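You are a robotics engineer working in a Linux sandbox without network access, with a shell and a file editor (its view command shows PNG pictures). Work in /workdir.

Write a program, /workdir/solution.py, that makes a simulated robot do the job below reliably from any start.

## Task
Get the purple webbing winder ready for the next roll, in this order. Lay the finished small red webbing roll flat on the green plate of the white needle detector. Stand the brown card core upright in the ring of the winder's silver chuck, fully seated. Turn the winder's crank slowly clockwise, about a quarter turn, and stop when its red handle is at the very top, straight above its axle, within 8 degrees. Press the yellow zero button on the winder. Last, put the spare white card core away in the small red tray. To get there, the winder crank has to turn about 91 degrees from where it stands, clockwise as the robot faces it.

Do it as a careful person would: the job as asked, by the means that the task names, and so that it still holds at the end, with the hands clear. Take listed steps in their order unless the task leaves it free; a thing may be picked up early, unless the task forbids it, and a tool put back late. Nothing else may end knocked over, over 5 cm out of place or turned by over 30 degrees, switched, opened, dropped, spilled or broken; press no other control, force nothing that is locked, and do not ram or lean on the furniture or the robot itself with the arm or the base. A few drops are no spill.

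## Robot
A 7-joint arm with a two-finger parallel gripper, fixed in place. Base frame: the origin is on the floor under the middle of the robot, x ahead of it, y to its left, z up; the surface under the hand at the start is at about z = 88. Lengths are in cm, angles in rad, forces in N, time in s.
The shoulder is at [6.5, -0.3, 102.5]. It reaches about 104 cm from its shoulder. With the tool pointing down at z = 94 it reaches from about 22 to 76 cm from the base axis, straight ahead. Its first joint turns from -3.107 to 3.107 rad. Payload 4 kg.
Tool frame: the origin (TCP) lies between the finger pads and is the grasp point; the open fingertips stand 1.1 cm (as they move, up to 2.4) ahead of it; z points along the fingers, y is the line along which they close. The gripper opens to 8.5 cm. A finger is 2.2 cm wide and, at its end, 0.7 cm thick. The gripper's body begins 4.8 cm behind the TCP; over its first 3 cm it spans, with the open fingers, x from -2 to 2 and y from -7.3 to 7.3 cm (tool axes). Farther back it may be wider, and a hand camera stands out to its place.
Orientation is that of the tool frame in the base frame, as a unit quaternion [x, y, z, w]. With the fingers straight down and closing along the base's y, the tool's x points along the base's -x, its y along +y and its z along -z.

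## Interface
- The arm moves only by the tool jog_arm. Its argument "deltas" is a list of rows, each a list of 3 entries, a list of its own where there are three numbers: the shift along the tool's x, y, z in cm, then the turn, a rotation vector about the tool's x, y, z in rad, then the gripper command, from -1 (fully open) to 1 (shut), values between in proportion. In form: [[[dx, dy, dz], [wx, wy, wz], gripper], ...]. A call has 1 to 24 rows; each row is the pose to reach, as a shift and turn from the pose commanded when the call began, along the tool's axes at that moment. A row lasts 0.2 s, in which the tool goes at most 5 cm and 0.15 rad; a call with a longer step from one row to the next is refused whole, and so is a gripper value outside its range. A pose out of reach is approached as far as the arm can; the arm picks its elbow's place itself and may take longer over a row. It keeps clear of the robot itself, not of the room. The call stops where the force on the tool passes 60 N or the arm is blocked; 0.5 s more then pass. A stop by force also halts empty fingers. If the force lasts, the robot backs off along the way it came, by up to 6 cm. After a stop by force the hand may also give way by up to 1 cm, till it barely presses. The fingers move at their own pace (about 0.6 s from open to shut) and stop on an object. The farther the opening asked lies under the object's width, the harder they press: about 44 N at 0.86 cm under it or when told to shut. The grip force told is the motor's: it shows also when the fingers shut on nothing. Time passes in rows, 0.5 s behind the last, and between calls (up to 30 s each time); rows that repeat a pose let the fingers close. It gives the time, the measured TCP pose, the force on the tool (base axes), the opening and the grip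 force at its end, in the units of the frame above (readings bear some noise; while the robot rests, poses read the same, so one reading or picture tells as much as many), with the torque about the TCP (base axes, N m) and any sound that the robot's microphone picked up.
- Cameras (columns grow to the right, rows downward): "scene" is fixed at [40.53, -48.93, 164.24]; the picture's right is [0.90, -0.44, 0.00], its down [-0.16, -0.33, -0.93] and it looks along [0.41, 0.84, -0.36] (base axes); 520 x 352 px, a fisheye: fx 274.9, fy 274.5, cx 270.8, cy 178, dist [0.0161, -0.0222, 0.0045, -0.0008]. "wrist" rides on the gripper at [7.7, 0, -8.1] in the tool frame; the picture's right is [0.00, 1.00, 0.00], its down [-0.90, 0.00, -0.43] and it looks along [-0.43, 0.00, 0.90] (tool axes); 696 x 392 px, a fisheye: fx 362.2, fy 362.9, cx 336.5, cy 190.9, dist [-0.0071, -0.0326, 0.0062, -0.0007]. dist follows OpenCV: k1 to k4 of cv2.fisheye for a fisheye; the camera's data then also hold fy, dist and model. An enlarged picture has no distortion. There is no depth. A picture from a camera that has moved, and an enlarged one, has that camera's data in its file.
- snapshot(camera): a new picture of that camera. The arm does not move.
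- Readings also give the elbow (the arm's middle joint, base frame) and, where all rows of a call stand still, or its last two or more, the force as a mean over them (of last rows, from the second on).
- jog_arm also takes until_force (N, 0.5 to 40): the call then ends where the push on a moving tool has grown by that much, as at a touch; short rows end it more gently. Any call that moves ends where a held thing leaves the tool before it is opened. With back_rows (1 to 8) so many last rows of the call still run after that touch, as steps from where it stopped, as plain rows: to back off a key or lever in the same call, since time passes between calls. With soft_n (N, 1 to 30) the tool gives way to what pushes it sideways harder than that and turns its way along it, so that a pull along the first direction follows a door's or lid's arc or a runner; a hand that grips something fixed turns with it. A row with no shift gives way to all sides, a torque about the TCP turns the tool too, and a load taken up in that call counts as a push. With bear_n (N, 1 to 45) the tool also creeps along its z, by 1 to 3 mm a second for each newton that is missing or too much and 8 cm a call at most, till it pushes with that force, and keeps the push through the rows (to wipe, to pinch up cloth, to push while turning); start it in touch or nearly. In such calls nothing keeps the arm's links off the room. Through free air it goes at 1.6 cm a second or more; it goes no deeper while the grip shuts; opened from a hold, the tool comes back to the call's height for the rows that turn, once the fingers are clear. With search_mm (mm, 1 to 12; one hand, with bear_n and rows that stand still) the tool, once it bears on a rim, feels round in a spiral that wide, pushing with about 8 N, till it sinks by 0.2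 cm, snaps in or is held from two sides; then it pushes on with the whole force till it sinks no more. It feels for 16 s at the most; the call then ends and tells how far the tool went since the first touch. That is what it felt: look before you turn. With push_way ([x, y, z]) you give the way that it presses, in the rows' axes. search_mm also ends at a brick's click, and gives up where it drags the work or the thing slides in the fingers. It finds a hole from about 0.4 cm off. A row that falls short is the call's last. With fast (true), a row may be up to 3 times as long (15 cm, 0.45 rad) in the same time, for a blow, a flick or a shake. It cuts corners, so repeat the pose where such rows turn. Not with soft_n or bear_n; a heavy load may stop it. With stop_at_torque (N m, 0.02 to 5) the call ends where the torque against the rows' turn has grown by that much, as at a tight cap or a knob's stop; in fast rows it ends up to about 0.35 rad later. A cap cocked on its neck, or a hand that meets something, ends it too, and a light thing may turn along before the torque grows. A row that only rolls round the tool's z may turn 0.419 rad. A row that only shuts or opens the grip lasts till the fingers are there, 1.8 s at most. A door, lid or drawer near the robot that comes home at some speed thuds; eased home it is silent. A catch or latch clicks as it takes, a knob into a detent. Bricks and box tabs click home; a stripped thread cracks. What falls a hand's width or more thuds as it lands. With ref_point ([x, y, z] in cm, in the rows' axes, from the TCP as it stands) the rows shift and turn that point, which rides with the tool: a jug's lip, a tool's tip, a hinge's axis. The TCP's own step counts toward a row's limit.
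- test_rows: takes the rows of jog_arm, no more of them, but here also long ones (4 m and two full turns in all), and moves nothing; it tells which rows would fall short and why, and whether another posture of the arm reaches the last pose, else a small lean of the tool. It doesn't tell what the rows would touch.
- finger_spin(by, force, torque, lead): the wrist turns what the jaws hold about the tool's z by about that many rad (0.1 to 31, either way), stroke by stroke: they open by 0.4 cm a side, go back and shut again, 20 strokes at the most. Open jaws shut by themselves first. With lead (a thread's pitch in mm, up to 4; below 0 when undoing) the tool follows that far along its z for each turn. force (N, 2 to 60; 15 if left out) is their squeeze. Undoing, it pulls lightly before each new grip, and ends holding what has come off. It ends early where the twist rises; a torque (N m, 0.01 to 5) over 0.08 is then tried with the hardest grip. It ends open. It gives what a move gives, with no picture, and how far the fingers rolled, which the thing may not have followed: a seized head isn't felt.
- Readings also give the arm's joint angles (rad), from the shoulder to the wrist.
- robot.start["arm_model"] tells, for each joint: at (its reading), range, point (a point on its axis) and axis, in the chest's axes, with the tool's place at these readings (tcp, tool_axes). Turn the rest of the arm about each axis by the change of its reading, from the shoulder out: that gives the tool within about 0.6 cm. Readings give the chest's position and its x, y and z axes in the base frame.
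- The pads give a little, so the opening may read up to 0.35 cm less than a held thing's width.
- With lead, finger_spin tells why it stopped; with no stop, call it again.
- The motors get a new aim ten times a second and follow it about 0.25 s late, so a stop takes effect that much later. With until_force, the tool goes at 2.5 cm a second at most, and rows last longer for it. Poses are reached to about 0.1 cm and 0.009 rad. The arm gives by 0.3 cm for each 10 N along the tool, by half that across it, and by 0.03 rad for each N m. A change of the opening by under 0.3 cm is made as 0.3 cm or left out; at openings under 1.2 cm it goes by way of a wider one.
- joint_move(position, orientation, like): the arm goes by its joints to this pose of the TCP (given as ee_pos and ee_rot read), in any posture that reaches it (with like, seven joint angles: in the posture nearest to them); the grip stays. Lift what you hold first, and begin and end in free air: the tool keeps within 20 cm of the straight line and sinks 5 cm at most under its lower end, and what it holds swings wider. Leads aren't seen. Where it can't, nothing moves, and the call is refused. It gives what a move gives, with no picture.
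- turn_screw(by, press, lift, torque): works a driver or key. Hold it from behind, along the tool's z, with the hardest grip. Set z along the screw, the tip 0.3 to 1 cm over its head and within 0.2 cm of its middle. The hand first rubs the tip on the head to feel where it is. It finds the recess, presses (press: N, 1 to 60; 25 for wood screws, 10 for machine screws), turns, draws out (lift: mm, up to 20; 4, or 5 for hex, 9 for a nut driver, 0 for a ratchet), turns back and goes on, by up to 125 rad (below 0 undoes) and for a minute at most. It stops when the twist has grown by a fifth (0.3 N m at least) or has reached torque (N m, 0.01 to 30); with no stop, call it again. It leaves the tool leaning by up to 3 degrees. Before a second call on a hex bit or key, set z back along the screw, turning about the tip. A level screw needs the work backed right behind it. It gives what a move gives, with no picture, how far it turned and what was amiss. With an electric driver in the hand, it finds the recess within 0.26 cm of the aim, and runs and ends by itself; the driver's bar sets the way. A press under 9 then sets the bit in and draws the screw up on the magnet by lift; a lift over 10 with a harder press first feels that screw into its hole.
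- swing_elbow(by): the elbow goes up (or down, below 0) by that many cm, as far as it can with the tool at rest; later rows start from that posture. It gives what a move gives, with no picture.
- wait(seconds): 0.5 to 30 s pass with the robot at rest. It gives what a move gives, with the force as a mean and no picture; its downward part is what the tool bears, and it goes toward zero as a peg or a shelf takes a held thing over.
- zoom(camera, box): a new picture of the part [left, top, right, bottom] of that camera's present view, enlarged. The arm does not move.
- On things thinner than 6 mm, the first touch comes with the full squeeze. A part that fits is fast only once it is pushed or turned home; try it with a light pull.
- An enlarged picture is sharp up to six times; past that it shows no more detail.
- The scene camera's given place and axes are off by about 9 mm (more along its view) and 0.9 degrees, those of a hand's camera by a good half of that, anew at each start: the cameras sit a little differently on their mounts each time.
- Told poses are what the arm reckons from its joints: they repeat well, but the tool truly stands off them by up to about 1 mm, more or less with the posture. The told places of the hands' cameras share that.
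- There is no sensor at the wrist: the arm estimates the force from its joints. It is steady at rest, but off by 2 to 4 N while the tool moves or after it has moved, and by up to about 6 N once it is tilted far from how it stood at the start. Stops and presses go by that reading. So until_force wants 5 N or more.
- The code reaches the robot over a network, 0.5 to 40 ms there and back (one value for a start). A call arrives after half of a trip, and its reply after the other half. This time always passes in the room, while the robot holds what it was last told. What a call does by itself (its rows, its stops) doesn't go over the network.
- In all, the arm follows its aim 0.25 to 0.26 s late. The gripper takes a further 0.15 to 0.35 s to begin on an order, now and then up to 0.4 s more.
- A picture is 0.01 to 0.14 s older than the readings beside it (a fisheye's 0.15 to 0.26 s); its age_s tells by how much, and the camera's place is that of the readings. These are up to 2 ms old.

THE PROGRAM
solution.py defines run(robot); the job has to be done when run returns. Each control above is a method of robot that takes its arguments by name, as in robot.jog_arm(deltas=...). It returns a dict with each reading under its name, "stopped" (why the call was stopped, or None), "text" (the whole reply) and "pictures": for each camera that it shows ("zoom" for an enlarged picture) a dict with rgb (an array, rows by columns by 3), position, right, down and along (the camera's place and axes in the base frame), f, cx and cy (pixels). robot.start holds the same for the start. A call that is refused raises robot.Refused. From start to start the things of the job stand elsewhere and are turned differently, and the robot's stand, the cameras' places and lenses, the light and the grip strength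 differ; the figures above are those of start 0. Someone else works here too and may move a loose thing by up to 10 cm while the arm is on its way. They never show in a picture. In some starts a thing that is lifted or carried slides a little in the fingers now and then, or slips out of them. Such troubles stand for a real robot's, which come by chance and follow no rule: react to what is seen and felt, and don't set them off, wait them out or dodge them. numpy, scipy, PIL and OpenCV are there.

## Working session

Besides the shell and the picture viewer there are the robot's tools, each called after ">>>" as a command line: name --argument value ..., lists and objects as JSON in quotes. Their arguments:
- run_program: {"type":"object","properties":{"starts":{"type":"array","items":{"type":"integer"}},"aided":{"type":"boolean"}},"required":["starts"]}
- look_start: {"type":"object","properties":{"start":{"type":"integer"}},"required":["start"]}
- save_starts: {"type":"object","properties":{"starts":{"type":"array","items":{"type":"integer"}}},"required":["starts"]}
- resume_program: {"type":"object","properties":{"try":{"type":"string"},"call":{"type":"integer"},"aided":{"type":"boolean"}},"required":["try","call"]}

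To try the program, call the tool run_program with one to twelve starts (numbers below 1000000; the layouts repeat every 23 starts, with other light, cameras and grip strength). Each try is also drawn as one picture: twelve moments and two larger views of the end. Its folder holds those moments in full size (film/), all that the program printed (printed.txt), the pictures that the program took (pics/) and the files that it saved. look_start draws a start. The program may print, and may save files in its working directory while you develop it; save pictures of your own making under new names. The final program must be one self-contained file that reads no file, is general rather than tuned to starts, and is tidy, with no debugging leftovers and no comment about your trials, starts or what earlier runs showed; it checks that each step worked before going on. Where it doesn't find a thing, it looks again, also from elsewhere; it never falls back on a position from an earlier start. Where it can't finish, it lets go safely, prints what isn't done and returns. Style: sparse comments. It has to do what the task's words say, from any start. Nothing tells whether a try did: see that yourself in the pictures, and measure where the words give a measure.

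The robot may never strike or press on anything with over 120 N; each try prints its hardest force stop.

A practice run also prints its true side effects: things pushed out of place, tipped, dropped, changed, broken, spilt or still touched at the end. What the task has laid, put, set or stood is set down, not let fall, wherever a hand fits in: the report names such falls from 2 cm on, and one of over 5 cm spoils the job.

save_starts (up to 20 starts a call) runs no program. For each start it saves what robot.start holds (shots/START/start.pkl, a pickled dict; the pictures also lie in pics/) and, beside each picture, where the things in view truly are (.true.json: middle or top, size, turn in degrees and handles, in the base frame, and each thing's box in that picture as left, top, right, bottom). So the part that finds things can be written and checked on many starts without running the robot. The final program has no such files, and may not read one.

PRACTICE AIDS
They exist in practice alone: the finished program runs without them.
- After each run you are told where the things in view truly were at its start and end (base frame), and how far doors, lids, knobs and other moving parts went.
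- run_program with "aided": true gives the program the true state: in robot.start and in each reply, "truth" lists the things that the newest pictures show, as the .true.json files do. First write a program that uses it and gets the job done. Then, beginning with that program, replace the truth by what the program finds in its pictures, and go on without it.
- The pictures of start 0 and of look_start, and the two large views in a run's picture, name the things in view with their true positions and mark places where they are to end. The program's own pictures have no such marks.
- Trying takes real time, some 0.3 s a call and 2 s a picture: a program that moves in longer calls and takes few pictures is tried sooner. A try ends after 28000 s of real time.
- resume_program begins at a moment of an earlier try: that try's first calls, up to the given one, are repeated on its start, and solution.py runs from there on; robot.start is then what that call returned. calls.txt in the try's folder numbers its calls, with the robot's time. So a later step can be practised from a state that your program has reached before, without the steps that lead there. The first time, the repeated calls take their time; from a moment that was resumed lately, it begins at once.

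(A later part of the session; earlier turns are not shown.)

```bash
cd /workdir; cat > show_truth.py <<'E'
import json,pickle,sys
for s in range(23):
    try: st=pickle.load(open(f'shots/{s}/start.pkl','rb'))
    except: continue
    th={}
    L=[]
    for c in ('scene','wrist'):
        for t in json.load(open(f'shots/{s}/pics/000_{c}.true.json'))['things']:
            k=(t['name'],tuple(t.get('centre',t.get('top'))))
            th[k]=t
    print('---',s,st['ee_pos'],st['ee_rot'],'chest',st['chest position'],'scene',st['pictures']['scene']['position'],st['pictures']['scene']['rgb'].shape,st['pictures']['wrist']['rgb'].shape, st['pictures']['wrist']['f'])
    for k,t in th.items():
        print('   ',{a:b for a,b in t.items() if a not in('box','shut_open','moves','tilt')})
E
python3 show_truth.py
```

```text
--- 0 [23.74, 29.11, 127.77] [0.0, 1.0, 0.002, 0.002] chest [-0.0, 0.01, 102.48] scene [ 40.53 -48.93 164.24] (352, 520, 3) (392, 696, 3) 362.2
    {'name': 'small webbing roll', 'centre': [55.8, 27.0, 101.8], 'size': [10.9, 10.9, 2.5], 'yaw': 179.0, 'foot_top_z': [100.6, 103.1]}
    {'name': 'needle detector plate', 'top': [71.8, -18.0, 94.3], 'size': [38.0, 26.0], 'yaw': -90.0}
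    {'name': 'card core', 'centre': [39.4, 30.4, 90.7], 'size': [5.2, 5.2, 5.5], 'yaw': 159.0, 'foot_top_z': [88.0, 93.5]}
    {'name': 'winder crank', 'centre': [44.1, 31.0, 97.4], 'handles': [[42.2, 33.0, 97.4]], 'axis': [1.0, 0.0, 0.0], 'pivot': [47.7, 27.0, 97.5], 'now': 88.9}
    {'name': 'webbing winder zero button', 'centre': [70.8, 27.0, 104.5], 'handles': [[70.8, 27.0, 104.9]], 'axis': [0.0, 0.0, -1.0], 'now': -0.0}
    {'name': 'card core', 'centre': [38.0, 44.0, 90.7], 'size': [5.2, 5.2, 5.5], 'yaw': -85.0, 'foot_top_z': [88.0, 93.5]}
    {'name': 'red tray', 'centre': [37.9, -23.1, 90.7], 'size': [15.0, 10.0, 5.5], 'yaw': -12.0, 'foot_top_z': [88.0, 93.5]}
    {'name': 'winder chuck', 'centre': [55.8, 27.0, 99.5], 'axis': [0.0, 0.0, 1.0], 'pivot': [55.8, 27.0, 99.2], 'now': 88.9}
--- 1 [34.64, 14.7, 127.87] [0.0, 1.0, 0.0, 0.0] chest [0.02, -0.01, 102.48] scene [ 40.66  64.85 163.61] (352, 520, 3) (392, 696, 3) 362.2
    {'name': 'small webbing roll', 'centre': [60.8, 22.0, 101.8], 'size': [10.9, 10.9, 2.5], 'yaw': 179.0, 'foot_top_z': [100.6, 103.1]}
    {'name': 'needle detector plate', 'top': [76.8, -23.0, 94.3], 'size': [38.0, 26.0], 'yaw': -90.0}
    {'name': 'card core', 'centre': [33.2, 39.5, 90.7], 'size': [5.2, 5.2, 5.5], 'yaw': -131.0, 'foot_top_z': [88.0, 93.5]}
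    {'name': 'winder chuck', 'top': [60.8, 22.0, 99.4], 'size': [6.0, 6.0], 'yaw': -1.0}
    {'name': 'winder crank', 'centre': [49.1, 26.0, 97.4], 'handles': [[47.2, 28.0, 97.4]], 'axis': [1.0, 0.0, 0.0], 'pivot': [52.7, 22.0, 97.5], 'now': 88.9}
    {'name': 'webbing winder zero button', 'centre': [75.8, 22.0, 104.5], 'handles': [[75.8, 22.0, 104.9]], 'axis': [0.0, 0.0, -1.0], 'now': -0.0}
    {'name': 'card core', 'centre': [54.4, 40.8, 90.7], 'size': [5.2, 5.2, 5.5], 'yaw': -68.0, 'foot_top_z': [88.0, 93.5]}
    {'name': 'red tray', 'centre': [43.8, -22.5, 90.7], 'size': [15.0, 10.0, 5.5], 'yaw': -113.0, 'foot_top_z': [88.0, 93.5]}
    {'name': 'winder chuck', 'centre': [60.8, 22.0, 99.5], 'axis': [0.0, 0.0, 1.0], 'pivot': [60.8, 22.0, 99.2], 'now': 88.9}
--- 2 [24.24, 28.73, 127.74] [0.0, 1.0, 0.002, 0.001] chest [-0.0, 0.0, 102.47] scene [ 40.15 -63.73 148.82] (352, 520, 3) (392, 696, 3) 362.2
    {'name': 'small webbing roll', 'centre': [55.8, 32.0, 101.8], 'size': [10.9, 10.9, 2.5], 'yaw': 179.0, 'foot_top_z': [100.6, 103.1]}
    {'name': 'needle detector plate', 'top': [71.8, -13.0, 94.3], 'size': [38.0, 26.0], 'yaw': -90.0}
    {'name': 'card core', 'centre': [47.6, 53.9, 90.7], 'size': [5.2, 5.2, 5.5], 'yaw': 170.0, 'foot_top_z': [88.0, 93.5]}
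    {'name': 'winder crank', 'centre': [44.1, 36.0, 97.4], 'handles': [[42.2, 38.0, 97.4]], 'axis': [1.0, 0.0, 0.0], 'pivot': [47.7, 32.0, 97.5], 'now': 88.9}
    {'name': 'webbing winder zero button', 'centre': [70.8, 32.0, 104.5], 'handles': [[70.8, 32.0, 104.9]], 'axis': [0.0, 0.0, -1.0], 'now': -0.0}
    {'name': 'card core', 'centre': [28.5, 48.0, 90.7], 'size': [5.2, 5.2, 5.5], 'yaw': -151.0, 'foot_top_z': [88.0, 93.5]}
    {'name': 'red tray', 'centre': [35.3, 6.0, 90.7], 'size': [15.0, 10.0, 5.5], 'yaw': -60.0, 'foot_top_z': [88.0, 93.5]}
    {'name': 'winder chuck', 'centre': [55.8, 32.0, 99.5], 'axis': [0.0, 0.0, 1.0], 'pivot': [55.8, 32.0, 99.2], 'now': 88.9}
--- 3 [37.4, 4.44, 127.85] [0.002, 1.0, 0.0, 0.002] chest [-0.01, -0.0, 102.48] scene [ 40.85 -49.63 147.81] (352, 520, 3) (392, 696, 3) 362.2
    {'name': 'small webbing roll', 'centre': [50.8, 27.0, 101.8], 'size': [10.9, 10.9, 2.5], 'yaw': 179.0, 'foot_top_z': [100.6, 103.1]}
    {'name': 'needle detector plate', 'top': [66.8, -18.0, 94.3], 'size': [38.0, 26.0], 'yaw': -90.0}
    {'name': 'card core', 'centre': [28.4, 52.7, 90.7], 'size': [5.2, 5.2, 5.5], 'yaw': 38.0, 'foot_top_z': [88.0, 93.5]}
    {'name': 'winder chuck', 'top': [50.8, 27.0, 99.4], 'size': [6.0, 6.0], 'yaw': -1.0}
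    {'name': 'winder crank', 'centre': [39.1, 31.0, 97.4], 'handles': [[37.2, 33.0, 97.4]], 'axis': [1.0, 0.0, 0.0], 'pivot': [42.7, 27.0, 97.5], 'now': 88.9}
    {'name': 'webbing winder zero button', 'centre': [65.8, 27.0, 104.5], 'handles': [[65.8, 27.0, 104.9]], 'axis': [0.0, 0.0, -1.0], 'now': -0.0}
    {'name': 'card core', 'centre': [30.9, 32.2, 90.7], 'size': [5.2, 5.2, 5.5], 'yaw': 166.0, 'foot_top_z': [88.0, 93.5]}
    {'name': 'red tray', 'centre': [38.4, -6.2, 90.7], 'size': [15.0, 10.0, 5.5], 'yaw': -131.0, 'foot_top_z': [88.0, 93.5]}
    {'name': 'winder chuck', 'centre': [50.8, 27.0, 99.5], 'axis': [0.0, 0.0, 1.0], 'pivot': [50.8, 27.0, 99.2], 'now': 88.9}
--- 4 [28.52, 24.52, 127.81] [0.0, 1.0, 0.001, 0.001] chest [0.01, -0.0, 102.46] scene [ 40.6   49.58 147.65] (352, 520, 3) (392, 696, 3) 362.2
    {'name': 'small webbing roll', 'centre': [50.8, 27.0, 101.8], 'size': [10.9, 10.9, 2.5], 'yaw': 179.0, 'foot_top_z': [100.6, 103.1]}
    {'name': 'needle detector plate', 'top': [66.8, -18.0, 94.3], 'size': [38.0, 26.0], 'yaw': -90.0}
    {'name': 'card core', 'centre': [34.9, 46.8, 90.7], 'size': [5.2, 5.2, 5.5], 'yaw': 138.0, 'foot_top_z': [88.0, 93.5]}
    {'name': 'winder chuck', 'top': [50.8, 27.0, 99.4], 'size': [6.0, 6.0], 'yaw': -1.0}
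    {'name': 'winder crank', 'centre': [39.1, 31.0, 97.4], 'handles': [[37.2, 33.0, 97.4]], 'axis': [1.0, 0.0, 0.0], 'pivot': [42.7, 27.0, 97.5], 'now': 88.9}
    {'name': 'webbing winder zero button', 'centre': [65.8, 27.0, 104.5], 'handles': [[65.8, 27.0, 104.9]], 'axis': [0.0, 0.0, -1.0], 'now': -0.0}
    {'name': 'card core', 'centre': [58.0, 42.8, 90.7], 'size': [5.2, 5.2, 5.5], 'yaw': 51.0, 'foot_top_z': [88.0, 93.5]}
    {'name': 'red tray', 'centre': [32.6, -1.3, 90.7], 'size': [15.0, 10.0, 5.5], 'yaw': -124.0, 'foot_top_z': [88.0, 93.5]}
    {'name': 'winder chuck', 'centre': [50.8, 27.0, 99.5], 'axis': [0.0, 0.0, 1.0], 'pivot': [50.8, 27.0, 99.2], 'now': 88.9}
--- 5 [36.72, -8.01, 127.87] [0.0, 1.0, 0.0, 0.001] chest [-0.0, 0.01, 102.48] scene [ 22.56  48.87 148.49] (352, 520, 3) (392, 696, 3) 362.2
    {'name': 'small webbing roll', 'centre': [55.8, 22.0, 101.8], 'size': [10.9, 10.9, 2.5], 'yaw': 179.0, 'foot_top_z': [100.6, 103.1]}
    {'name': 'needle detector plate', 'top': [71.8, -23.0, 94.3], 'size': [38.0, 26.0], 'yaw': -90.0}
    {'name': 'card core', 'centre': [37.6, 43.3, 90.7], 'size': [5.2, 5.2, 5.5], 'yaw': -36.0, 'foot_top_z': [88.0, 93.5]}
    {'name': 'winder chuck', 'top': [55.8, 22.0, 99.4], 'size': [6.0, 6.0], 'yaw': -1.0}
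    {'name': 'winder crank', 'centre': [44.1, 26.0, 97.4], 'handles': [[42.2, 28.0, 97.4]], 'axis': [1.0, 0.0, 0.0], 'pivot': [47.7, 22.0, 97.5], 'now': 88.9}
    {'name': 'webbing winder zero button', 'centre': [70.8, 22.0, 104.5], 'handles': [[70.8, 22.0, 104.9]], 'axis': [0.0, 0.0, -1.0], 'now': -0.0}
    {'name': 'card core', 'centre': [40.3, 30.1, 90.7], 'size': [5.2, 5.2, 5.5], 'yaw': -96.0, 'foot_top_z': [88.0, 93.5]}
    {'name': 'red tray', 'centre': [47.0, -11.3, 90.7], 'size': [15.0, 10.0, 5.5], 'yaw': -177.0, 'foot_top_z': [88.0, 93.5]}
--- 6 [37.53, 0.48, 127.83] [0.001, 1.0, -0.001, 0.0] chest [0.03, -0.0, 102.49] scene [ 41.   -49.43 148.14] (352, 520, 3) (392, 696, 3) 362.2
    {'name': 'small webbing roll', 'centre': [60.8, 27.0, 101.8], 'size': [10.9, 10.9, 2.5], 'yaw': 179.0, 'foot_top_z': [100.6, 103.1]}
    {'name': 'needle detector plate', 'top': [76.8, -18.0, 94.3], 'size': [38.0, 26.0], 'yaw': -90.0}
    {'name': 'card core', 'centre': [43.0, 48.3, 90.7], 'size': [5.2, 5.2, 5.5], 'yaw': -27.0, 'foot_top_z': [88.0, 93.5]}
    {'name': 'winder chuck', 'top': [60.8, 27.0, 99.4], 'size': [6.0, 6.0], 'yaw': -1.0}
    {'name': 'winder crank', 'centre': [49.1, 31.0, 97.4], 'handles': [[47.2, 33.0, 97.4]], 'axis': [1.0, 0.0, 0.0], 'pivot': [52.7, 27.0, 97.5], 'now': 88.9}
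    {'name': 'card core', 'centre': [54.7, 49.4, 90.7], 'size': [5.2, 5.2, 5.5], 'yaw': 30.0, 'foot_top_z': [88.0, 93.5]}
    {'name': 'red tray', 'centre': [36.7, -18.6, 90.7], 'size': [15.0, 10.0, 5.5], 'yaw': -161.0, 'foot_top_z': [88.0, 93.5]}
--- 7 [37.05, 6.39, 127.82] [0.002, 1.0, 0.0, 0.0] chest [-0.01, 0.0, 102.49] scene [  6.03 -50.13 163.94] (352, 520, 3) (392, 696, 3) 362.2
    {'name': 'small webbing roll', 'centre': [50.8, 27.0, 101.8], 'size': [10.9, 10.9, 2.5], 'yaw': 179.0, 'foot_top_z': [100.6, 103.1]}
    {'name': 'needle detector plate', 'top': [66.8, -18.0, 94.3], 'size': [38.0, 26.0], 'yaw': -90.0}
    {'name': 'card core', 'centre': [35.8, 23.4, 90.7], 'size': [5.2, 5.2, 5.5], 'yaw': 30.0, 'foot_top_z': [88.0, 93.5]}
    {'name': 'winder chuck', 'top': [50.8, 27.0, 99.4], 'size': [6.0, 6.0], 'yaw': -1.0}
    {'name': 'winder crank', 'centre': [39.1, 31.0, 97.4], 'handles': [[37.2, 33.0, 97.4]], 'axis': [1.0, 0.0, 0.0], 'pivot': [42.7, 27.0, 97.5], 'now': 88.9}
    {'name': 'webbing winder zero button', 'centre': [65.8, 27.0, 104.5], 'handles': [[65.8, 27.0, 104.9]], 'axis': [0.0, 0.0, -1.0], 'now': -0.0}
    {'name': 'card core', 'centre': [25.2, 52.5, 90.7], 'size': [5.2, 5.2, 5.5], 'yaw': -107.0, 'foot_top_z': [88.0, 93.5]}
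    {'name': 'red tray', 'centre': [33.7, -10.3, 90.7], 'size': [15.0, 10.0, 5.5], 'yaw': -109.0, 'foot_top_z': [88.0, 93.5]}
    {'name': 'winder chuck', 'centre': [50.8, 27.0, 99.5], 'axis': [0.0, 0.0, 1.0], 'pivot': [50.8, 27.0, 99.2], 'now': 88.9}
--- 8 [36.46, 9.12, 127.85] [0.0, 1.0, 0.001, 0.001] chest [0.01, 0.0, 102.49] scene [ 40.37 -48.78 148.6 ] (352, 520, 3) (392, 696, 3) 362.2
    {'name': 'small webbing roll', 'centre': [50.8, 27.0, 101.8], 'size': [10.9, 10.9, 2.5], 'yaw': 179.0, 'foot_top_z': [100.6, 103.1]}
    {'name': 'needle detector plate', 'top': [66.8, -18.0, 94.3], 'size': [38.0, 26.0], 'yaw': -90.0}
    {'name': 'card core', 'centre': [23.2, 46.8, 90.7], 'size': [5.2, 5.2, 5.5], 'yaw': -65.0, 'foot_top_z': [88.0, 93.5]}
    {'name': 'winder chuck', 'top': [50.8, 27.0, 99.4], 'size': [6.0, 6.0], 'yaw': -1.0}
    {'name': 'winder crank', 'centre': [39.1, 31.0, 97.4], 'handles': [[37.1, 33.0, 97.4]], 'axis': [1.0, 0.0, 0.0], 'pivot': [42.7, 27.0, 97.5], 'now': 88.9}
    {'name': 'webbing winder zero button', 'centre': [65.8, 27.0, 104.5], 'handles': [[65.8, 27.0, 104.9]], 'axis': [0.0, 0.0, -1.0], 'now': -0.0}
    {'name': 'card core', 'centre': [65.1, 42.4, 90.7], 'size': [5.2, 5.2, 5.5], 'yaw': -118.0, 'foot_top_z': [88.0, 93.5]}
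    {'name': 'red tray', 'centre': [27.7, 18.0, 90.7], 'size': [15.0, 10.0, 5.5], 'yaw': 92.0, 'foot_top_z': [88.0, 93.5]}
    {'name': 'winder chuck', 'centre': [50.8, 27.0, 99.5], 'axis': [0.0, 0.0, 1.0], 'pivot': [50.8, 27.0, 99.2], 'now': 88.9}
--- 9 [37.52, -0.92, 127.83] [0.0, 1.0, 0.001, 0.0] chest [0.0, -0.0, 102.47] scene [ 39.87  49.75 163.46] (352, 520, 3) (392, 696, 3) 362.2
    {'name': 'small webbing roll', 'centre': [60.8, 32.0, 101.8], 'size': [10.9, 10.9, 2.5], 'yaw': 179.0, 'foot_top_z': [100.6, 103.1]}
    {'name': 'needle detector plate', 'top': [76.8, -13.0, 94.3], 'size': [38.0, 26.0], 'yaw': -90.0}
    {'name': 'card core', 'centre': [41.4, 36.4, 90.7], 'size': [5.2, 5.2, 5.5], 'yaw': -134.0, 'foot_top_z': [88.0, 93.5]}
    {'name': 'winder chuck', 'top': [60.8, 32.0, 99.4], 'size': [6.0, 6.0], 'yaw': -1.0}
    {'name': 'winder crank', 'centre': [49.1, 36.0, 97.4], 'handles': [[47.1, 38.0, 97.4]], 'axis': [1.0, 0.0, 0.0], 'pivot': [52.7, 32.0, 97.5], 'now': 88.9}
    {'name': 'webbing winder zero button', 'centre': [75.8, 32.0, 104.5], 'handles': [[75.8, 32.0, 104.9]], 'axis': [0.0, 0.0, -1.0], 'now': -0.0}
    {'name': 'card core', 'centre': [42.6, 56.6, 90.7], 'size': [5.2, 5.2, 5.5], 'yaw': -131.0, 'foot_top_z': [88.0, 93.5]}
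    {'name': 'red tray', 'centre': [37.3, -6.6, 90.7], 'size': [15.0, 10.0, 5.5], 'yaw': -33.0, 'foot_top_z': [88.0, 93.5]}
--- 10 [21.98, 30.54, 127.69] [0.001, 1.0, 0.002, 0.001] chest [0.01, 0.0, 102.49] scene [ 40.27 -48.77 164.47] (352, 520, 3) (392, 696, 3) 362.2
    {'name': 'small webbing roll', 'centre': [50.8, 27.0, 101.8], 'size': [10.9, 10.9, 2.5], 'yaw': 179.0, 'foot_top_z': [100.6, 103.1]}
    {'name': 'needle detector plate', 'top': [66.8, -18.0, 94.3], 'size': [38.0, 26.0], 'yaw': -90.0}
    {'name': 'card core', 'centre': [31.3, 30.9, 90.7], 'size': [5.2, 5.2, 5.5], 'yaw': -77.0, 'foot_top_z': [88.0, 93.5]}
    {'name': 'winder chuck', 'top': [50.8, 27.0, 99.4], 'size': [6.0, 6.0], 'yaw': -1.0}
    {'name': 'winder crank', 'centre': [39.1, 31.0, 97.4], 'handles': [[37.2, 33.0, 97.4]], 'axis': [1.0, 0.0, 0.0], 'pivot': [42.7, 27.0, 97.5], 'now': 88.9}
    {'name': 'webbing winder zero button', 'centre': [65.8, 27.0, 104.5], 'handles': [[65.8, 27.0, 104.9]], 'axis': [0.0, 0.0, -1.0], 'now': -0.0}
    {'name': 'card core', 'centre': [29.9, 39.6, 90.7], 'size': [5.2, 5.2, 5.5], 'yaw': 20.0, 'foot_top_z': [88.0, 93.5]}
    {'name': 'red tray', 'centre': [38.5, -0.2, 90.7], 'size': [15.0, 10.0, 5.5], 'yaw': 96.0, 'foot_top_z': [88.0, 93.5]}
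    {'name': 'winder chuck', 'centre': [50.8, 27.0, 99.5], 'axis': [0.0, 0.0, 1.0], 'pivot': [50.8, 27.0, 99.2], 'now': 88.9}
--- 11 [36.46, -9.1, 127.82] [0.0, 1.0, 0.0, 0.0] chest [-0.0, -0.01, 102.48] scene [ 40.7   64.8  163.66] (352, 520, 3) (392, 696, 3) 362.2
    {'name': 'small webbing roll', 'centre': [50.8, 27.0, 101.8], 'size': [10.9, 10.9, 2.5], 'yaw': 179.0, 'foot_top_z': [100.6, 103.1]}
    {'name': 'needle detector plate', 'top': [66.8, -18.0, 94.3], 'size': [38.0, 26.0], 'yaw': -90.0}
    {'name': 'card core', 'centre': [28.2, 38.0, 90.7], 'size': [5.2, 5.2, 5.5], 'yaw': 174.0, 'foot_top_z': [88.0, 93.5]}
    {'name': 'winder chuck', 'top': [50.8, 27.0, 99.4], 'size': [6.0, 6.0], 'yaw': -1.0}
    {'name': 'winder crank', 'centre': [39.1, 31.0, 97.4], 'handles': [[37.1, 33.0, 97.4]], 'axis': [1.0, 0.0, 0.0], 'pivot': [42.7, 27.0, 97.5], 'now': 88.9}
    {'name': 'webbing winder zero button', 'centre': [65.8, 27.0, 104.5], 'handles': [[65.8, 27.0, 104.9]], 'axis': [0.0, 0.0, -1.0], 'now': -0.0}
    {'name': 'card core', 'centre': [39.6, 45.7, 90.7], 'size': [5.2, 5.2, 5.5], 'yaw': -140.0, 'foot_top_z': [88.0, 93.5]}
    {'name': 'red tray', 'centre': [33.8, 13.4, 90.7], 'size': [15.0, 10.0, 5.5], 'yaw': 19.0, 'foot_top_z': [88.0, 93.5]}
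--- 12 [37.35, -4.44, 127.82] [0.001, 1.0, 0.001, 0.001] chest [0.0, -0.0, 102.48] scene [ 40.97 -64.52 148.02] (352, 520, 3) (392, 696, 3) 362.2
    {'name': 'small webbing roll', 'centre': [60.8, 27.0, 101.8], 'size': [10.9, 10.9, 2.5], 'yaw': 179.0, 'foot_top_z': [100.6, 103.1]}
    {'name': 'needle detector plate', 'top': [76.8, -18.0, 94.3], 'size': [38.0, 26.0], 'yaw': -90.0}
    {'name': 'card core', 'centre': [37.9, 16.1, 90.7], 'size': [5.2, 5.2, 5.5], 'yaw': -81.0, 'foot_top_z': [88.0, 93.5]}
    {'name': 'winder chuck', 'top': [60.8, 27.0, 99.4], 'size': [6.0, 6.0], 'yaw': -1.0}
    {'name': 'winder crank', 'centre': [49.1, 31.0, 97.4], 'handles': [[47.2, 33.0, 97.4]], 'axis': [1.0, 0.0, 0.0], 'pivot': [52.7, 27.0, 97.5], 'now': 88.9}
    {'name': 'card core', 'centre': [50.9, 41.4, 90.7], 'size': [5.2, 5.2, 5.5], 'yaw': 80.0, 'foot_top_z': [88.0, 93.5]}
    {'name': 'red tray', 'centre': [37.9, 0.0, 90.7], 'size': [15.0, 10.0, 5.5], 'yaw': 29.0, 'foot_top_z': [88.0, 93.5]}
--- 13 [37.35, -0.24, 112.92] [0.0, 1.0, 0.0, 0.0] chest [-0.01, 0.01, 102.5] scene [  5.15  48.8  148.29] (352, 520, 3) (392, 696, 3) 362.2
    {'name': 'small webbing roll', 'centre': [50.8, 27.0, 101.8], 'size': [10.9, 10.9, 2.5], 'yaw': 179.0, 'foot_top_z': [100.6, 103.1]}
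    {'name': 'needle detector plate', 'top': [66.8, -18.0, 94.3], 'size': [38.0, 26.0], 'yaw': -90.0}
    {'name': 'card core', 'centre': [25.6, 40.1, 90.7], 'size': [5.2, 5.2, 5.5], 'yaw': -148.0, 'foot_top_z': [88.0, 93.5]}
    {'name': 'winder chuck', 'top': [50.8, 27.0, 99.4], 'size': [6.0, 6.0], 'yaw': -1.0}
    {'name': 'winder crank', 'centre': [39.1, 31.0, 97.4], 'handles': [[37.1, 33.0, 97.4]], 'axis': [1.0, 0.0, 0.0], 'pivot': [42.7, 27.0, 97.5], 'now': 88.9}
    {'name': 'webbing winder zero button', 'centre': [65.8, 27.0, 104.5], 'handles': [[65.8, 27.0, 104.9]], 'axis': [0.0, 0.0, -1.0], 'now': -0.0}
    {'name': 'card core', 'centre': [35.9, 38.4, 90.7], 'size': [5.2, 5.2, 5.5], 'yaw': 160.0, 'foot_top_z': [88.0, 93.5]}
    {'name': 'red tray', 'centre': [27.0, 6.6, 90.7], 'size': [15.0, 10.0, 5.5], 'yaw': -105.0, 'foot_top_z': [88.0, 93.5]}
    {'name': 'winder chuck', 'centre': [50.8, 27.0, 99.5], 'axis': [0.0, 0.0, 1.0], 'pivot': [50.8, 27.0, 99.2], 'now': 88.9}
    {'name': 'detector test card', 'centre': [31.8, -32.0, 88.4], 'size': [6.0, 9.0, 0.8], 'yaw': -90.0, 'foot_top_z': [88.0, 88.8]}
    {'name': 'needle detector power switch', 'centre': [80.7, -2.0, 101.5], 'handles': [[79.8, -2.0, 101.5]], 'axis': [1.0, 0.0, 0.0], 'pivot': [81.8, -2.0, 101.5], 'now': 0.0}
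--- 14 [28.17, 24.95, 127.8] [0.001, 1.0, 0.001, 0.001] chest [0.01, 0.0, 102.48] scene [ 40.5   49.64 147.59] (352, 520, 3) (392, 696, 3) 362.2
    {'name': 'small webbing roll', 'centre': [55.8, 27.0, 101.8], 'size': [10.9, 10.9, 2.5], 'yaw': 179.0, 'foot_top_z': [100.6, 103.1]}
    {'name': 'needle detector plate', 'top': [71.8, -18.0, 94.3], 'size': [38.0, 26.0], 'yaw': -90.0}
    {'name': 'card core', 'centre': [28.3, 36.2, 90.7], 'size': [5.2, 5.2, 5.5], 'yaw': 161.0, 'foot_top_z': [88.0, 93.5]}
    {'name': 'winder chuck', 'top': [55.8, 27.0, 99.4], 'size': [6.0, 6.0], 'yaw': -1.0}
    {'name': 'winder crank', 'centre': [44.1, 31.0, 97.4], 'handles': [[42.2, 33.0, 97.4]], 'axis': [1.0, 0.0, 0.0], 'pivot': [47.7, 27.0, 97.5], 'now': 88.9}
    {'name': 'webbing winder zero button', 'centre': [70.8, 27.0, 104.5], 'handles': [[70.8, 27.0, 104.9]], 'axis': [0.0, 0.0, -1.0], 'now': -0.0}
    {'name': 'card core', 'centre': [44.4, 49.3, 90.7], 'size': [5.2, 5.2, 5.5], 'yaw': -173.0, 'foot_top_z': [88.0, 93.5]}
    {'name': 'red tray', 'centre': [38.9, -2.4, 90.7], 'size': [15.0, 10.0, 5.5], 'yaw': 98.0, 'foot_top_z': [88.0, 93.5]}
    {'name': 'winder chuck', 'centre': [55.8, 27.0, 99.5], 'axis': [0.0, 0.0, 1.0], 'pivot': [55.8, 27.0, 99.2], 'now': 88.9}
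--- 15 [35.56, 12.41, 127.86] [0.001, 1.0, -0.001, 0.001] chest [-0.02, -0.01, 102.48] scene [ 22.69  49.89 147.63] (352, 520, 3) (392, 696, 3) 362.2
    {'name': 'small webbing roll', 'centre': [60.8, 22.0, 101.8], 'size': [10.9, 10.9, 2.5], 'yaw': 179.0, 'foot_top_z': [100.6, 103.1]}
    {'name': 'needle detector plate', 'top': [76.8, -23.0, 94.3], 'size': [38.0, 26.0], 'yaw': -90.0}
    {'name': 'card core', 'centre': [40.0, 27.5, 90.7], 'size': [5.2, 5.2, 5.5], 'yaw': 76.0, 'foot_top_z': [88.0, 93.5]}
    {'name': 'winder chuck', 'top': [60.8, 22.0, 99.4], 'size': [6.0, 6.0], 'yaw': -1.0}
    {'name': 'winder crank', 'centre': [49.1, 26.0, 97.4], 'handles': [[47.2, 28.0, 97.4]], 'axis': [1.0, 0.0, 0.0], 'pivot': [52.7, 22.0, 97.5], 'now': 88.9}
    {'name': 'webbing winder zero button', 'centre': [75.8, 22.0, 104.5], 'handles': [[75.8, 22.0, 104.9]], 'axis': [0.0, 0.0, -1.0], 'now': -0.0}
    {'name': 'card core', 'centre': [65.6, 36.8, 90.7], 'size': [5.2, 5.2, 5.5], 'yaw': 170.0, 'foot_top_z': [88.0, 93.5]}
    {'name': 'red tray', 'centre': [38.8, -6.3, 90.7], 'size': [15.0, 10.0, 5.5], 'yaw': 38.0, 'foot_top_z': [88.0, 93.5]}
    {'name': 'winder chuck', 'centre': [60.8, 22.0, 99.5], 'axis': [0.0, 0.0, 1.0], 'pivot': [60.8, 22.0, 99.2], 'now': 88.9}
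--- 16 [37.14, -3.43, 112.92] [0.0, 1.0, -0.001, -0.001] chest [0.02, 0.0, 102.47] scene [  5.83  65.14 163.74] (352, 520, 3) (392, 696, 3) 362.2
    {'name': 'small webbing roll', 'centre': [60.8, 27.0, 101.8], 'size': [10.9, 10.9, 2.5], 'yaw': 179.0, 'foot_top_z': [100.6, 103.1]}
    {'name': 'needle detector plate', 'top': [76.8, -18.0, 94.3], 'size': [38.0, 26.0], 'yaw': -90.0}
    {'name': 'card core', 'centre': [41.1, 28.5, 90.7], 'size': [5.2, 5.2, 5.5], 'yaw': 143.0, 'foot_top_z': [88.0, 93.5]}
    {'name': 'winder chuck', 'top': [60.8, 27.0, 99.4], 'size': [6.0, 6.0], 'yaw': -1.0}
    {'name': 'winder crank', 'centre': [49.1, 31.0, 97.4], 'handles': [[47.1, 33.0, 97.4]], 'axis': [1.0, 0.0, 0.0], 'pivot': [52.7, 27.0, 97.5], 'now': 88.9}
    {'name': 'webbing winder zero button', 'centre': [75.8, 27.0, 104.5], 'handles': [[75.8, 27.0, 104.9]], 'axis': [0.0, 0.0, -1.0], 'now': -0.0}
    {'name': 'card core', 'centre': [53.4, 48.7, 90.7], 'size': [5.2, 5.2, 5.5], 'yaw': 91.0, 'foot_top_z': [88.0, 93.5]}
    {'name': 'red tray', 'centre': [54.3, 5.6, 90.7], 'size': [15.0, 10.0, 5.5], 'yaw': -6.0, 'foot_top_z': [88.0, 93.5]}
    {'name': 'winder chuck', 'centre': [60.8, 27.0, 99.5], 'axis': [0.0, 0.0, 1.0], 'pivot': [60.8, 27.0, 99.2], 'now': 88.9}
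--- 17 [37.12, -5.83, 127.87] [-0.002, 1.0, 0.001, 0.001] chest [0.02, 0.01, 102.47] scene [ 22.64  49.22 147.92] (352, 520, 3) (392, 696, 3) 362.2
    {'name': 'small webbing roll', 'centre': [50.8, 27.0, 101.8], 'size': [10.9, 10.9, 2.5], 'yaw': 179.0, 'foot_top_z': [100.6, 103.1]}
    {'name': 'needle detector plate', 'top': [66.8, -18.0, 94.3], 'size': [38.0, 26.0], 'yaw': -90.0}
    {'name': 'card core', 'centre': [32.9, 40.5, 90.7], 'size': [5.2, 5.2, 5.5], 'yaw': 65.0, 'foot_top_z': [88.0, 93.5]}
    {'name': 'winder chuck', 'top': [50.8, 27.0, 99.4], 'size': [6.0, 6.0], 'yaw': -1.0}
    {'name': 'winder crank', 'centre': [39.1, 31.0, 97.4], 'handles': [[37.1, 33.0, 97.4]], 'axis': [1.0, 0.0, 0.0], 'pivot': [42.7, 27.0, 97.5], 'now': 88.9}
    {'name': 'webbing winder zero button', 'centre': [65.8, 27.0, 104.5], 'handles': [[65.8, 27.0, 104.9]], 'axis': [0.0, 0.0, -1.0], 'now': -0.0}
    {'name': 'card core', 'centre': [24.3, 41.4, 90.7], 'size': [5.2, 5.2, 5.5], 'yaw': 86.0, 'foot_top_z': [88.0, 93.5]}
    {'name': 'red tray', 'centre': [42.2, -12.6, 90.7], 'size': [15.0, 10.0, 5.5], 'yaw': -167.0, 'foot_top_z': [88.0, 93.5]}
--- 18 [37.29, -1.51, 112.91] [0.001, 1.0, 0.004, -0.001] chest [0.01, -0.0, 102.48] scene [ 39.52  64.39 163.68] (352, 520, 3) (392, 696, 3) 362.2
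    {'name': 'small webbing roll', 'centre': [60.8, 27.0, 101.8], 'size': [10.9, 10.9, 2.5], 'yaw': 179.0, 'foot_top_z': [100.6, 103.1]}
    {'name': 'needle detector plate', 'top': [76.8, -18.0, 94.3], 'size': [38.0, 26.0], 'yaw': -90.0}
    {'name': 'card core', 'centre': [55.0, 56.7, 90.7], 'size': [5.2, 5.2, 5.5], 'yaw': -28.0, 'foot_top_z': [88.0, 93.5]}
    {'name': 'winder chuck', 'top': [60.8, 27.0, 99.4], 'size': [6.0, 6.0], 'yaw': -1.0}
    {'name': 'winder crank', 'centre': [49.1, 31.0, 97.4], 'handles': [[47.1, 33.0, 97.4]], 'axis': [1.0, 0.0, 0.0], 'pivot': [52.7, 27.0, 97.5], 'now': 88.9}
    {'name': 'webbing winder zero button', 'centre': [75.8, 27.0, 104.5], 'handles': [[75.8, 27.0, 104.9]], 'axis': [0.0, 0.0, -1.0], 'now': -0.0}
    {'name': 'card core', 'centre': [49.5, 47.6, 90.7], 'size': [5.2, 5.2, 5.5], 'yaw': 40.0, 'foot_top_z': [88.0, 93.5]}
    {'name': 'red tray', 'centre': [41.8, 22.0, 90.7], 'size': [15.0, 10.0, 5.5], 'yaw': 109.0, 'foot_top_z': [88.0, 93.5]}
    {'name': 'winder chuck', 'centre': [60.8, 27.0, 99.5], 'axis': [0.0, 0.0, 1.0], 'pivot': [60.8, 27.0, 99.2], 'now': 88.9}
    {'name': 'detector test card', 'centre': [38.6, -39.0, 88.4], 'size': [6.0, 9.0, 0.8], 'yaw': -90.0, 'foot_top_z': [88.0, 88.8]}
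--- 19 [36.53, -8.79, 127.88] [0.001, 1.0, 0.0, 0.001] chest [-0.01, 0.02, 102.48] scene [ 22.92  64.96 163.81] (352, 520, 3) (392, 696, 3) 362.2
    {'name': 'small webbing roll', 'centre': [60.8, 32.0, 101.8], 'size': [10.9, 10.9, 2.5], 'yaw': 179.0, 'foot_top_z': [100.6, 103.1]}
    {'name': 'needle detector plate', 'top': [76.8, -13.0, 94.3], 'size': [38.0, 26.0], 'yaw': -90.0}
    {'name': 'card core', 'centre': [32.4, 54.0, 90.7], 'size': [5.2, 5.2, 5.5], 'yaw': -168.0, 'foot_top_z': [88.0, 93.5]}
    {'name': 'winder chuck', 'top': [60.8, 32.0, 99.4], 'size': [6.0, 6.0], 'yaw': -1.0}
    {'name': 'winder crank', 'centre': [49.1, 36.0, 97.4], 'handles': [[47.2, 38.0, 97.4]], 'axis': [1.0, 0.0, 0.0], 'pivot': [52.7, 32.0, 97.5], 'now': 88.9}
    {'name': 'webbing winder zero button', 'centre': [75.8, 32.0, 104.5], 'handles': [[75.8, 32.0, 104.9]], 'axis': [0.0, 0.0, -1.0], 'now': -0.0}
    {'name': 'card core', 'centre': [42.9, 48.9, 90.7], 'size': [5.2, 5.2, 5.5], 'yaw': -19.0, 'foot_top_z': [88.0, 93.5]}
    {'name': 'red tray', 'centre': [44.2, 13.0, 90.7], 'size': [15.0, 10.0, 5.5], 'yaw': -172.0, 'foot_top_z': [88.0, 93.5]}
--- 20 [24.12, 28.85, 127.73] [0.0, 1.0, 0.002, 0.0] chest [0.0, -0.03, 102.47] scene [ 40.86 -49.12 164.34] (352, 520, 3) (392, 696, 3) 362.2
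    {'name': 'small webbing roll', 'centre': [55.8, 27.0, 101.8], 'size': [10.9, 10.9, 2.5], 'yaw': 179.0, 'foot_top_z': [100.6, 103.1]}
    {'name': 'needle detector plate', 'top': [71.8, -18.0, 94.3], 'size': [38.0, 26.0], 'yaw': -90.0}
    {'name': 'card core', 'centre': [43.0, 26.8, 90.7], 'size': [5.2, 5.2, 5.5], 'yaw': 132.0, 'foot_top_z': [88.0, 93.5]}
    {'name': 'winder chuck', 'top': [55.8, 27.0, 99.4], 'size': [6.0, 6.0], 'yaw': -1.0}
    {'name': 'winder crank', 'centre': [44.1, 31.0, 97.4], 'handles': [[42.2, 33.0, 97.4]], 'axis': [1.0, 0.0, 0.0], 'pivot': [47.7, 27.0, 97.5], 'now': 88.9}
    {'name': 'webbing winder zero button', 'centre': [70.8, 27.0, 104.5], 'handles': [[70.8, 27.0, 104.9]], 'axis': [0.0, 0.0, -1.0], 'now': -0.0}
    {'name': 'card core', 'centre': [30.3, 44.5, 90.7], 'size': [5.2, 5.2, 5.5], 'yaw': -67.0, 'foot_top_z': [88.0, 93.5]}
    {'name': 'red tray', 'centre': [39.0, -13.4, 90.7], 'size': [15.0, 10.0, 5.5], 'yaw': 168.0, 'foot_top_z': [88.0, 93.5]}
    {'name': 'winder chuck', 'centre': [55.8, 27.0, 99.5], 'axis': [0.0, 0.0, 1.0], 'pivot': [55.8, 27.0, 99.2], 'now': 88.9}
--- 21 [37.48, -3.0, 127.83] [0.0, 1.0, 0.0, 0.001] chest [-0.01, -0.0, 102.48] scene [  4.85  49.32 163.63] (352, 520, 3) (392, 696, 3) 362.2
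    {'name': 'small webbing roll', 'centre': [50.8, 27.0, 101.8], 'size': [10.9, 10.9, 2.5], 'yaw': 179.0, 'foot_top_z': [100.6, 103.1]}
    {'name': 'needle detector plate', 'top': [66.8, -18.0, 94.3], 'size': [38.0, 26.0], 'yaw': -90.0}
    {'name': 'card core', 'centre': [23.4, 47.7, 90.7], 'size': [5.2, 5.2, 5.5], 'yaw': 91.0, 'foot_top_z': [88.0, 93.5]}
    {'name': 'winder chuck', 'top': [50.8, 27.0, 99.4], 'size': [6.0, 6.0], 'yaw': -1.0}
    {'name': 'winder crank', 'centre': [39.1, 31.0, 97.4], 'handles': [[37.1, 33.0, 97.4]], 'axis': [1.0, 0.0, 0.0], 'pivot': [42.7, 27.0, 97.5], 'now': 88.9}
    {'name': 'webbing winder zero button', 'centre': [65.8, 27.0, 104.5], 'handles': [[65.8, 27.0, 104.9]], 'axis': [0.0, 0.0, -1.0], 'now': -0.0}
    {'name': 'card core', 'centre': [36.4, 22.7, 90.7], 'size': [5.2, 5.2, 5.5], 'yaw': 140.0, 'foot_top_z': [88.0, 93.5]}
    {'name': 'red tray', 'centre': [29.4, 0.4, 90.7], 'size': [15.0, 10.0, 5.5], 'yaw': -159.0, 'foot_top_z': [88.0, 93.5]}
    {'name': 'winder chuck', 'centre': [50.8, 27.0, 99.5], 'axis': [0.0, 0.0, 1.0], 'pivot': [50.8, 27.0, 99.2], 'now': 88.9}
--- 22 [35.69, 11.77, 127.87] [0.001, 1.0, 0.0, 0.001] chest [0.01, 0.01, 102.47] scene [ 40.25 -49.97 163.45] (352, 520, 3) (392, 696, 3) 362.2
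    {'name': 'small webbing roll', 'centre': [50.8, 22.0, 101.8], 'size': [10.9, 10.9, 2.5], 'yaw': 179.0, 'foot_top_z': [100.6, 103.1]}
    {'name': 'needle detector plate', 'top': [66.8, -23.0, 94.3], 'size': [38.0, 26.0], 'yaw': -90.0}
    {'name': 'card core', 'centre': [29.2, 40.8, 90.7], 'size': [5.2, 5.2, 5.5], 'yaw': 87.0, 'foot_top_z': [88.0, 93.5]}
    {'name': 'winder chuck', 'top': [50.8, 22.0, 99.4], 'size': [6.0, 6.0], 'yaw': -1.0}
    {'name': 'winder crank', 'centre': [39.1, 26.0, 97.4], 'handles': [[37.2, 28.0, 97.4]], 'axis': [1.0, 0.0, 0.0], 'pivot': [42.7, 22.0, 97.5], 'now': 88.9}
    {'name': 'webbing winder zero button', 'centre': [65.8, 22.0, 104.5], 'handles': [[65.8, 22.0, 104.9]], 'axis': [0.0, 0.0, -1.0], 'now': -0.0}
    {'name': 'card core', 'centre': [25.3, 28.5, 90.7], 'size': [5.2, 5.2, 5.5], 'yaw': -179.0, 'foot_top_z': [88.0, 93.5]}
    {'name': 'red tray', 'centre': [44.2, -17.9, 90.7], 'size': [15.0, 10.0, 5.5], 'yaw': 97.0, 'foot_top_z': [88.0, 93.5]}
    {'name': 'winder chuck', 'centre': [50.8, 22.0, 99.5], 'axis': [0.0, 0.0, 1.0], 'pivot': [50.8, 22.0, 99.2], 'now': 88.9}
```

```bash
cd /workdir; mkdir -p v; cat > mont.py <<'E'
import pickle,cv2,numpy as np,sys
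def grid(ims,c):
    h=max(i.shape[0] for i in ims); w=max(i.shape[1] for i in ims)
    r=(len(ims)+c-1)//c
    G=np.zeros((r*h,c*w,3),np.uint8)
    for k,i in enumerate(ims): G[k//c*h:k//c*h+i.shape[0],k%c*w:k%c*w+i.shape[1]]=i
    return G
if __name__=='__main__':
  for cam in('wrist','scene'):
    ims=[]
    for s in range(23):
        im=pickle.load(open(f'shots/{s}/start.pkl','rb'))['pictures'][cam]['rgb'][:,:,::-1].copy()
        cv2.putText(im,str(s),(5,20),0,0.7,(0,255,255),2); ims.append(im)
    cv2.imwrite(f'v/{cam}A.png',grid(ims[:12],3)); cv2.imwrite(f'v/{cam}B.png',grid(ims[12:],3))
E
python3 mont.py
```

```text
(no output)
```

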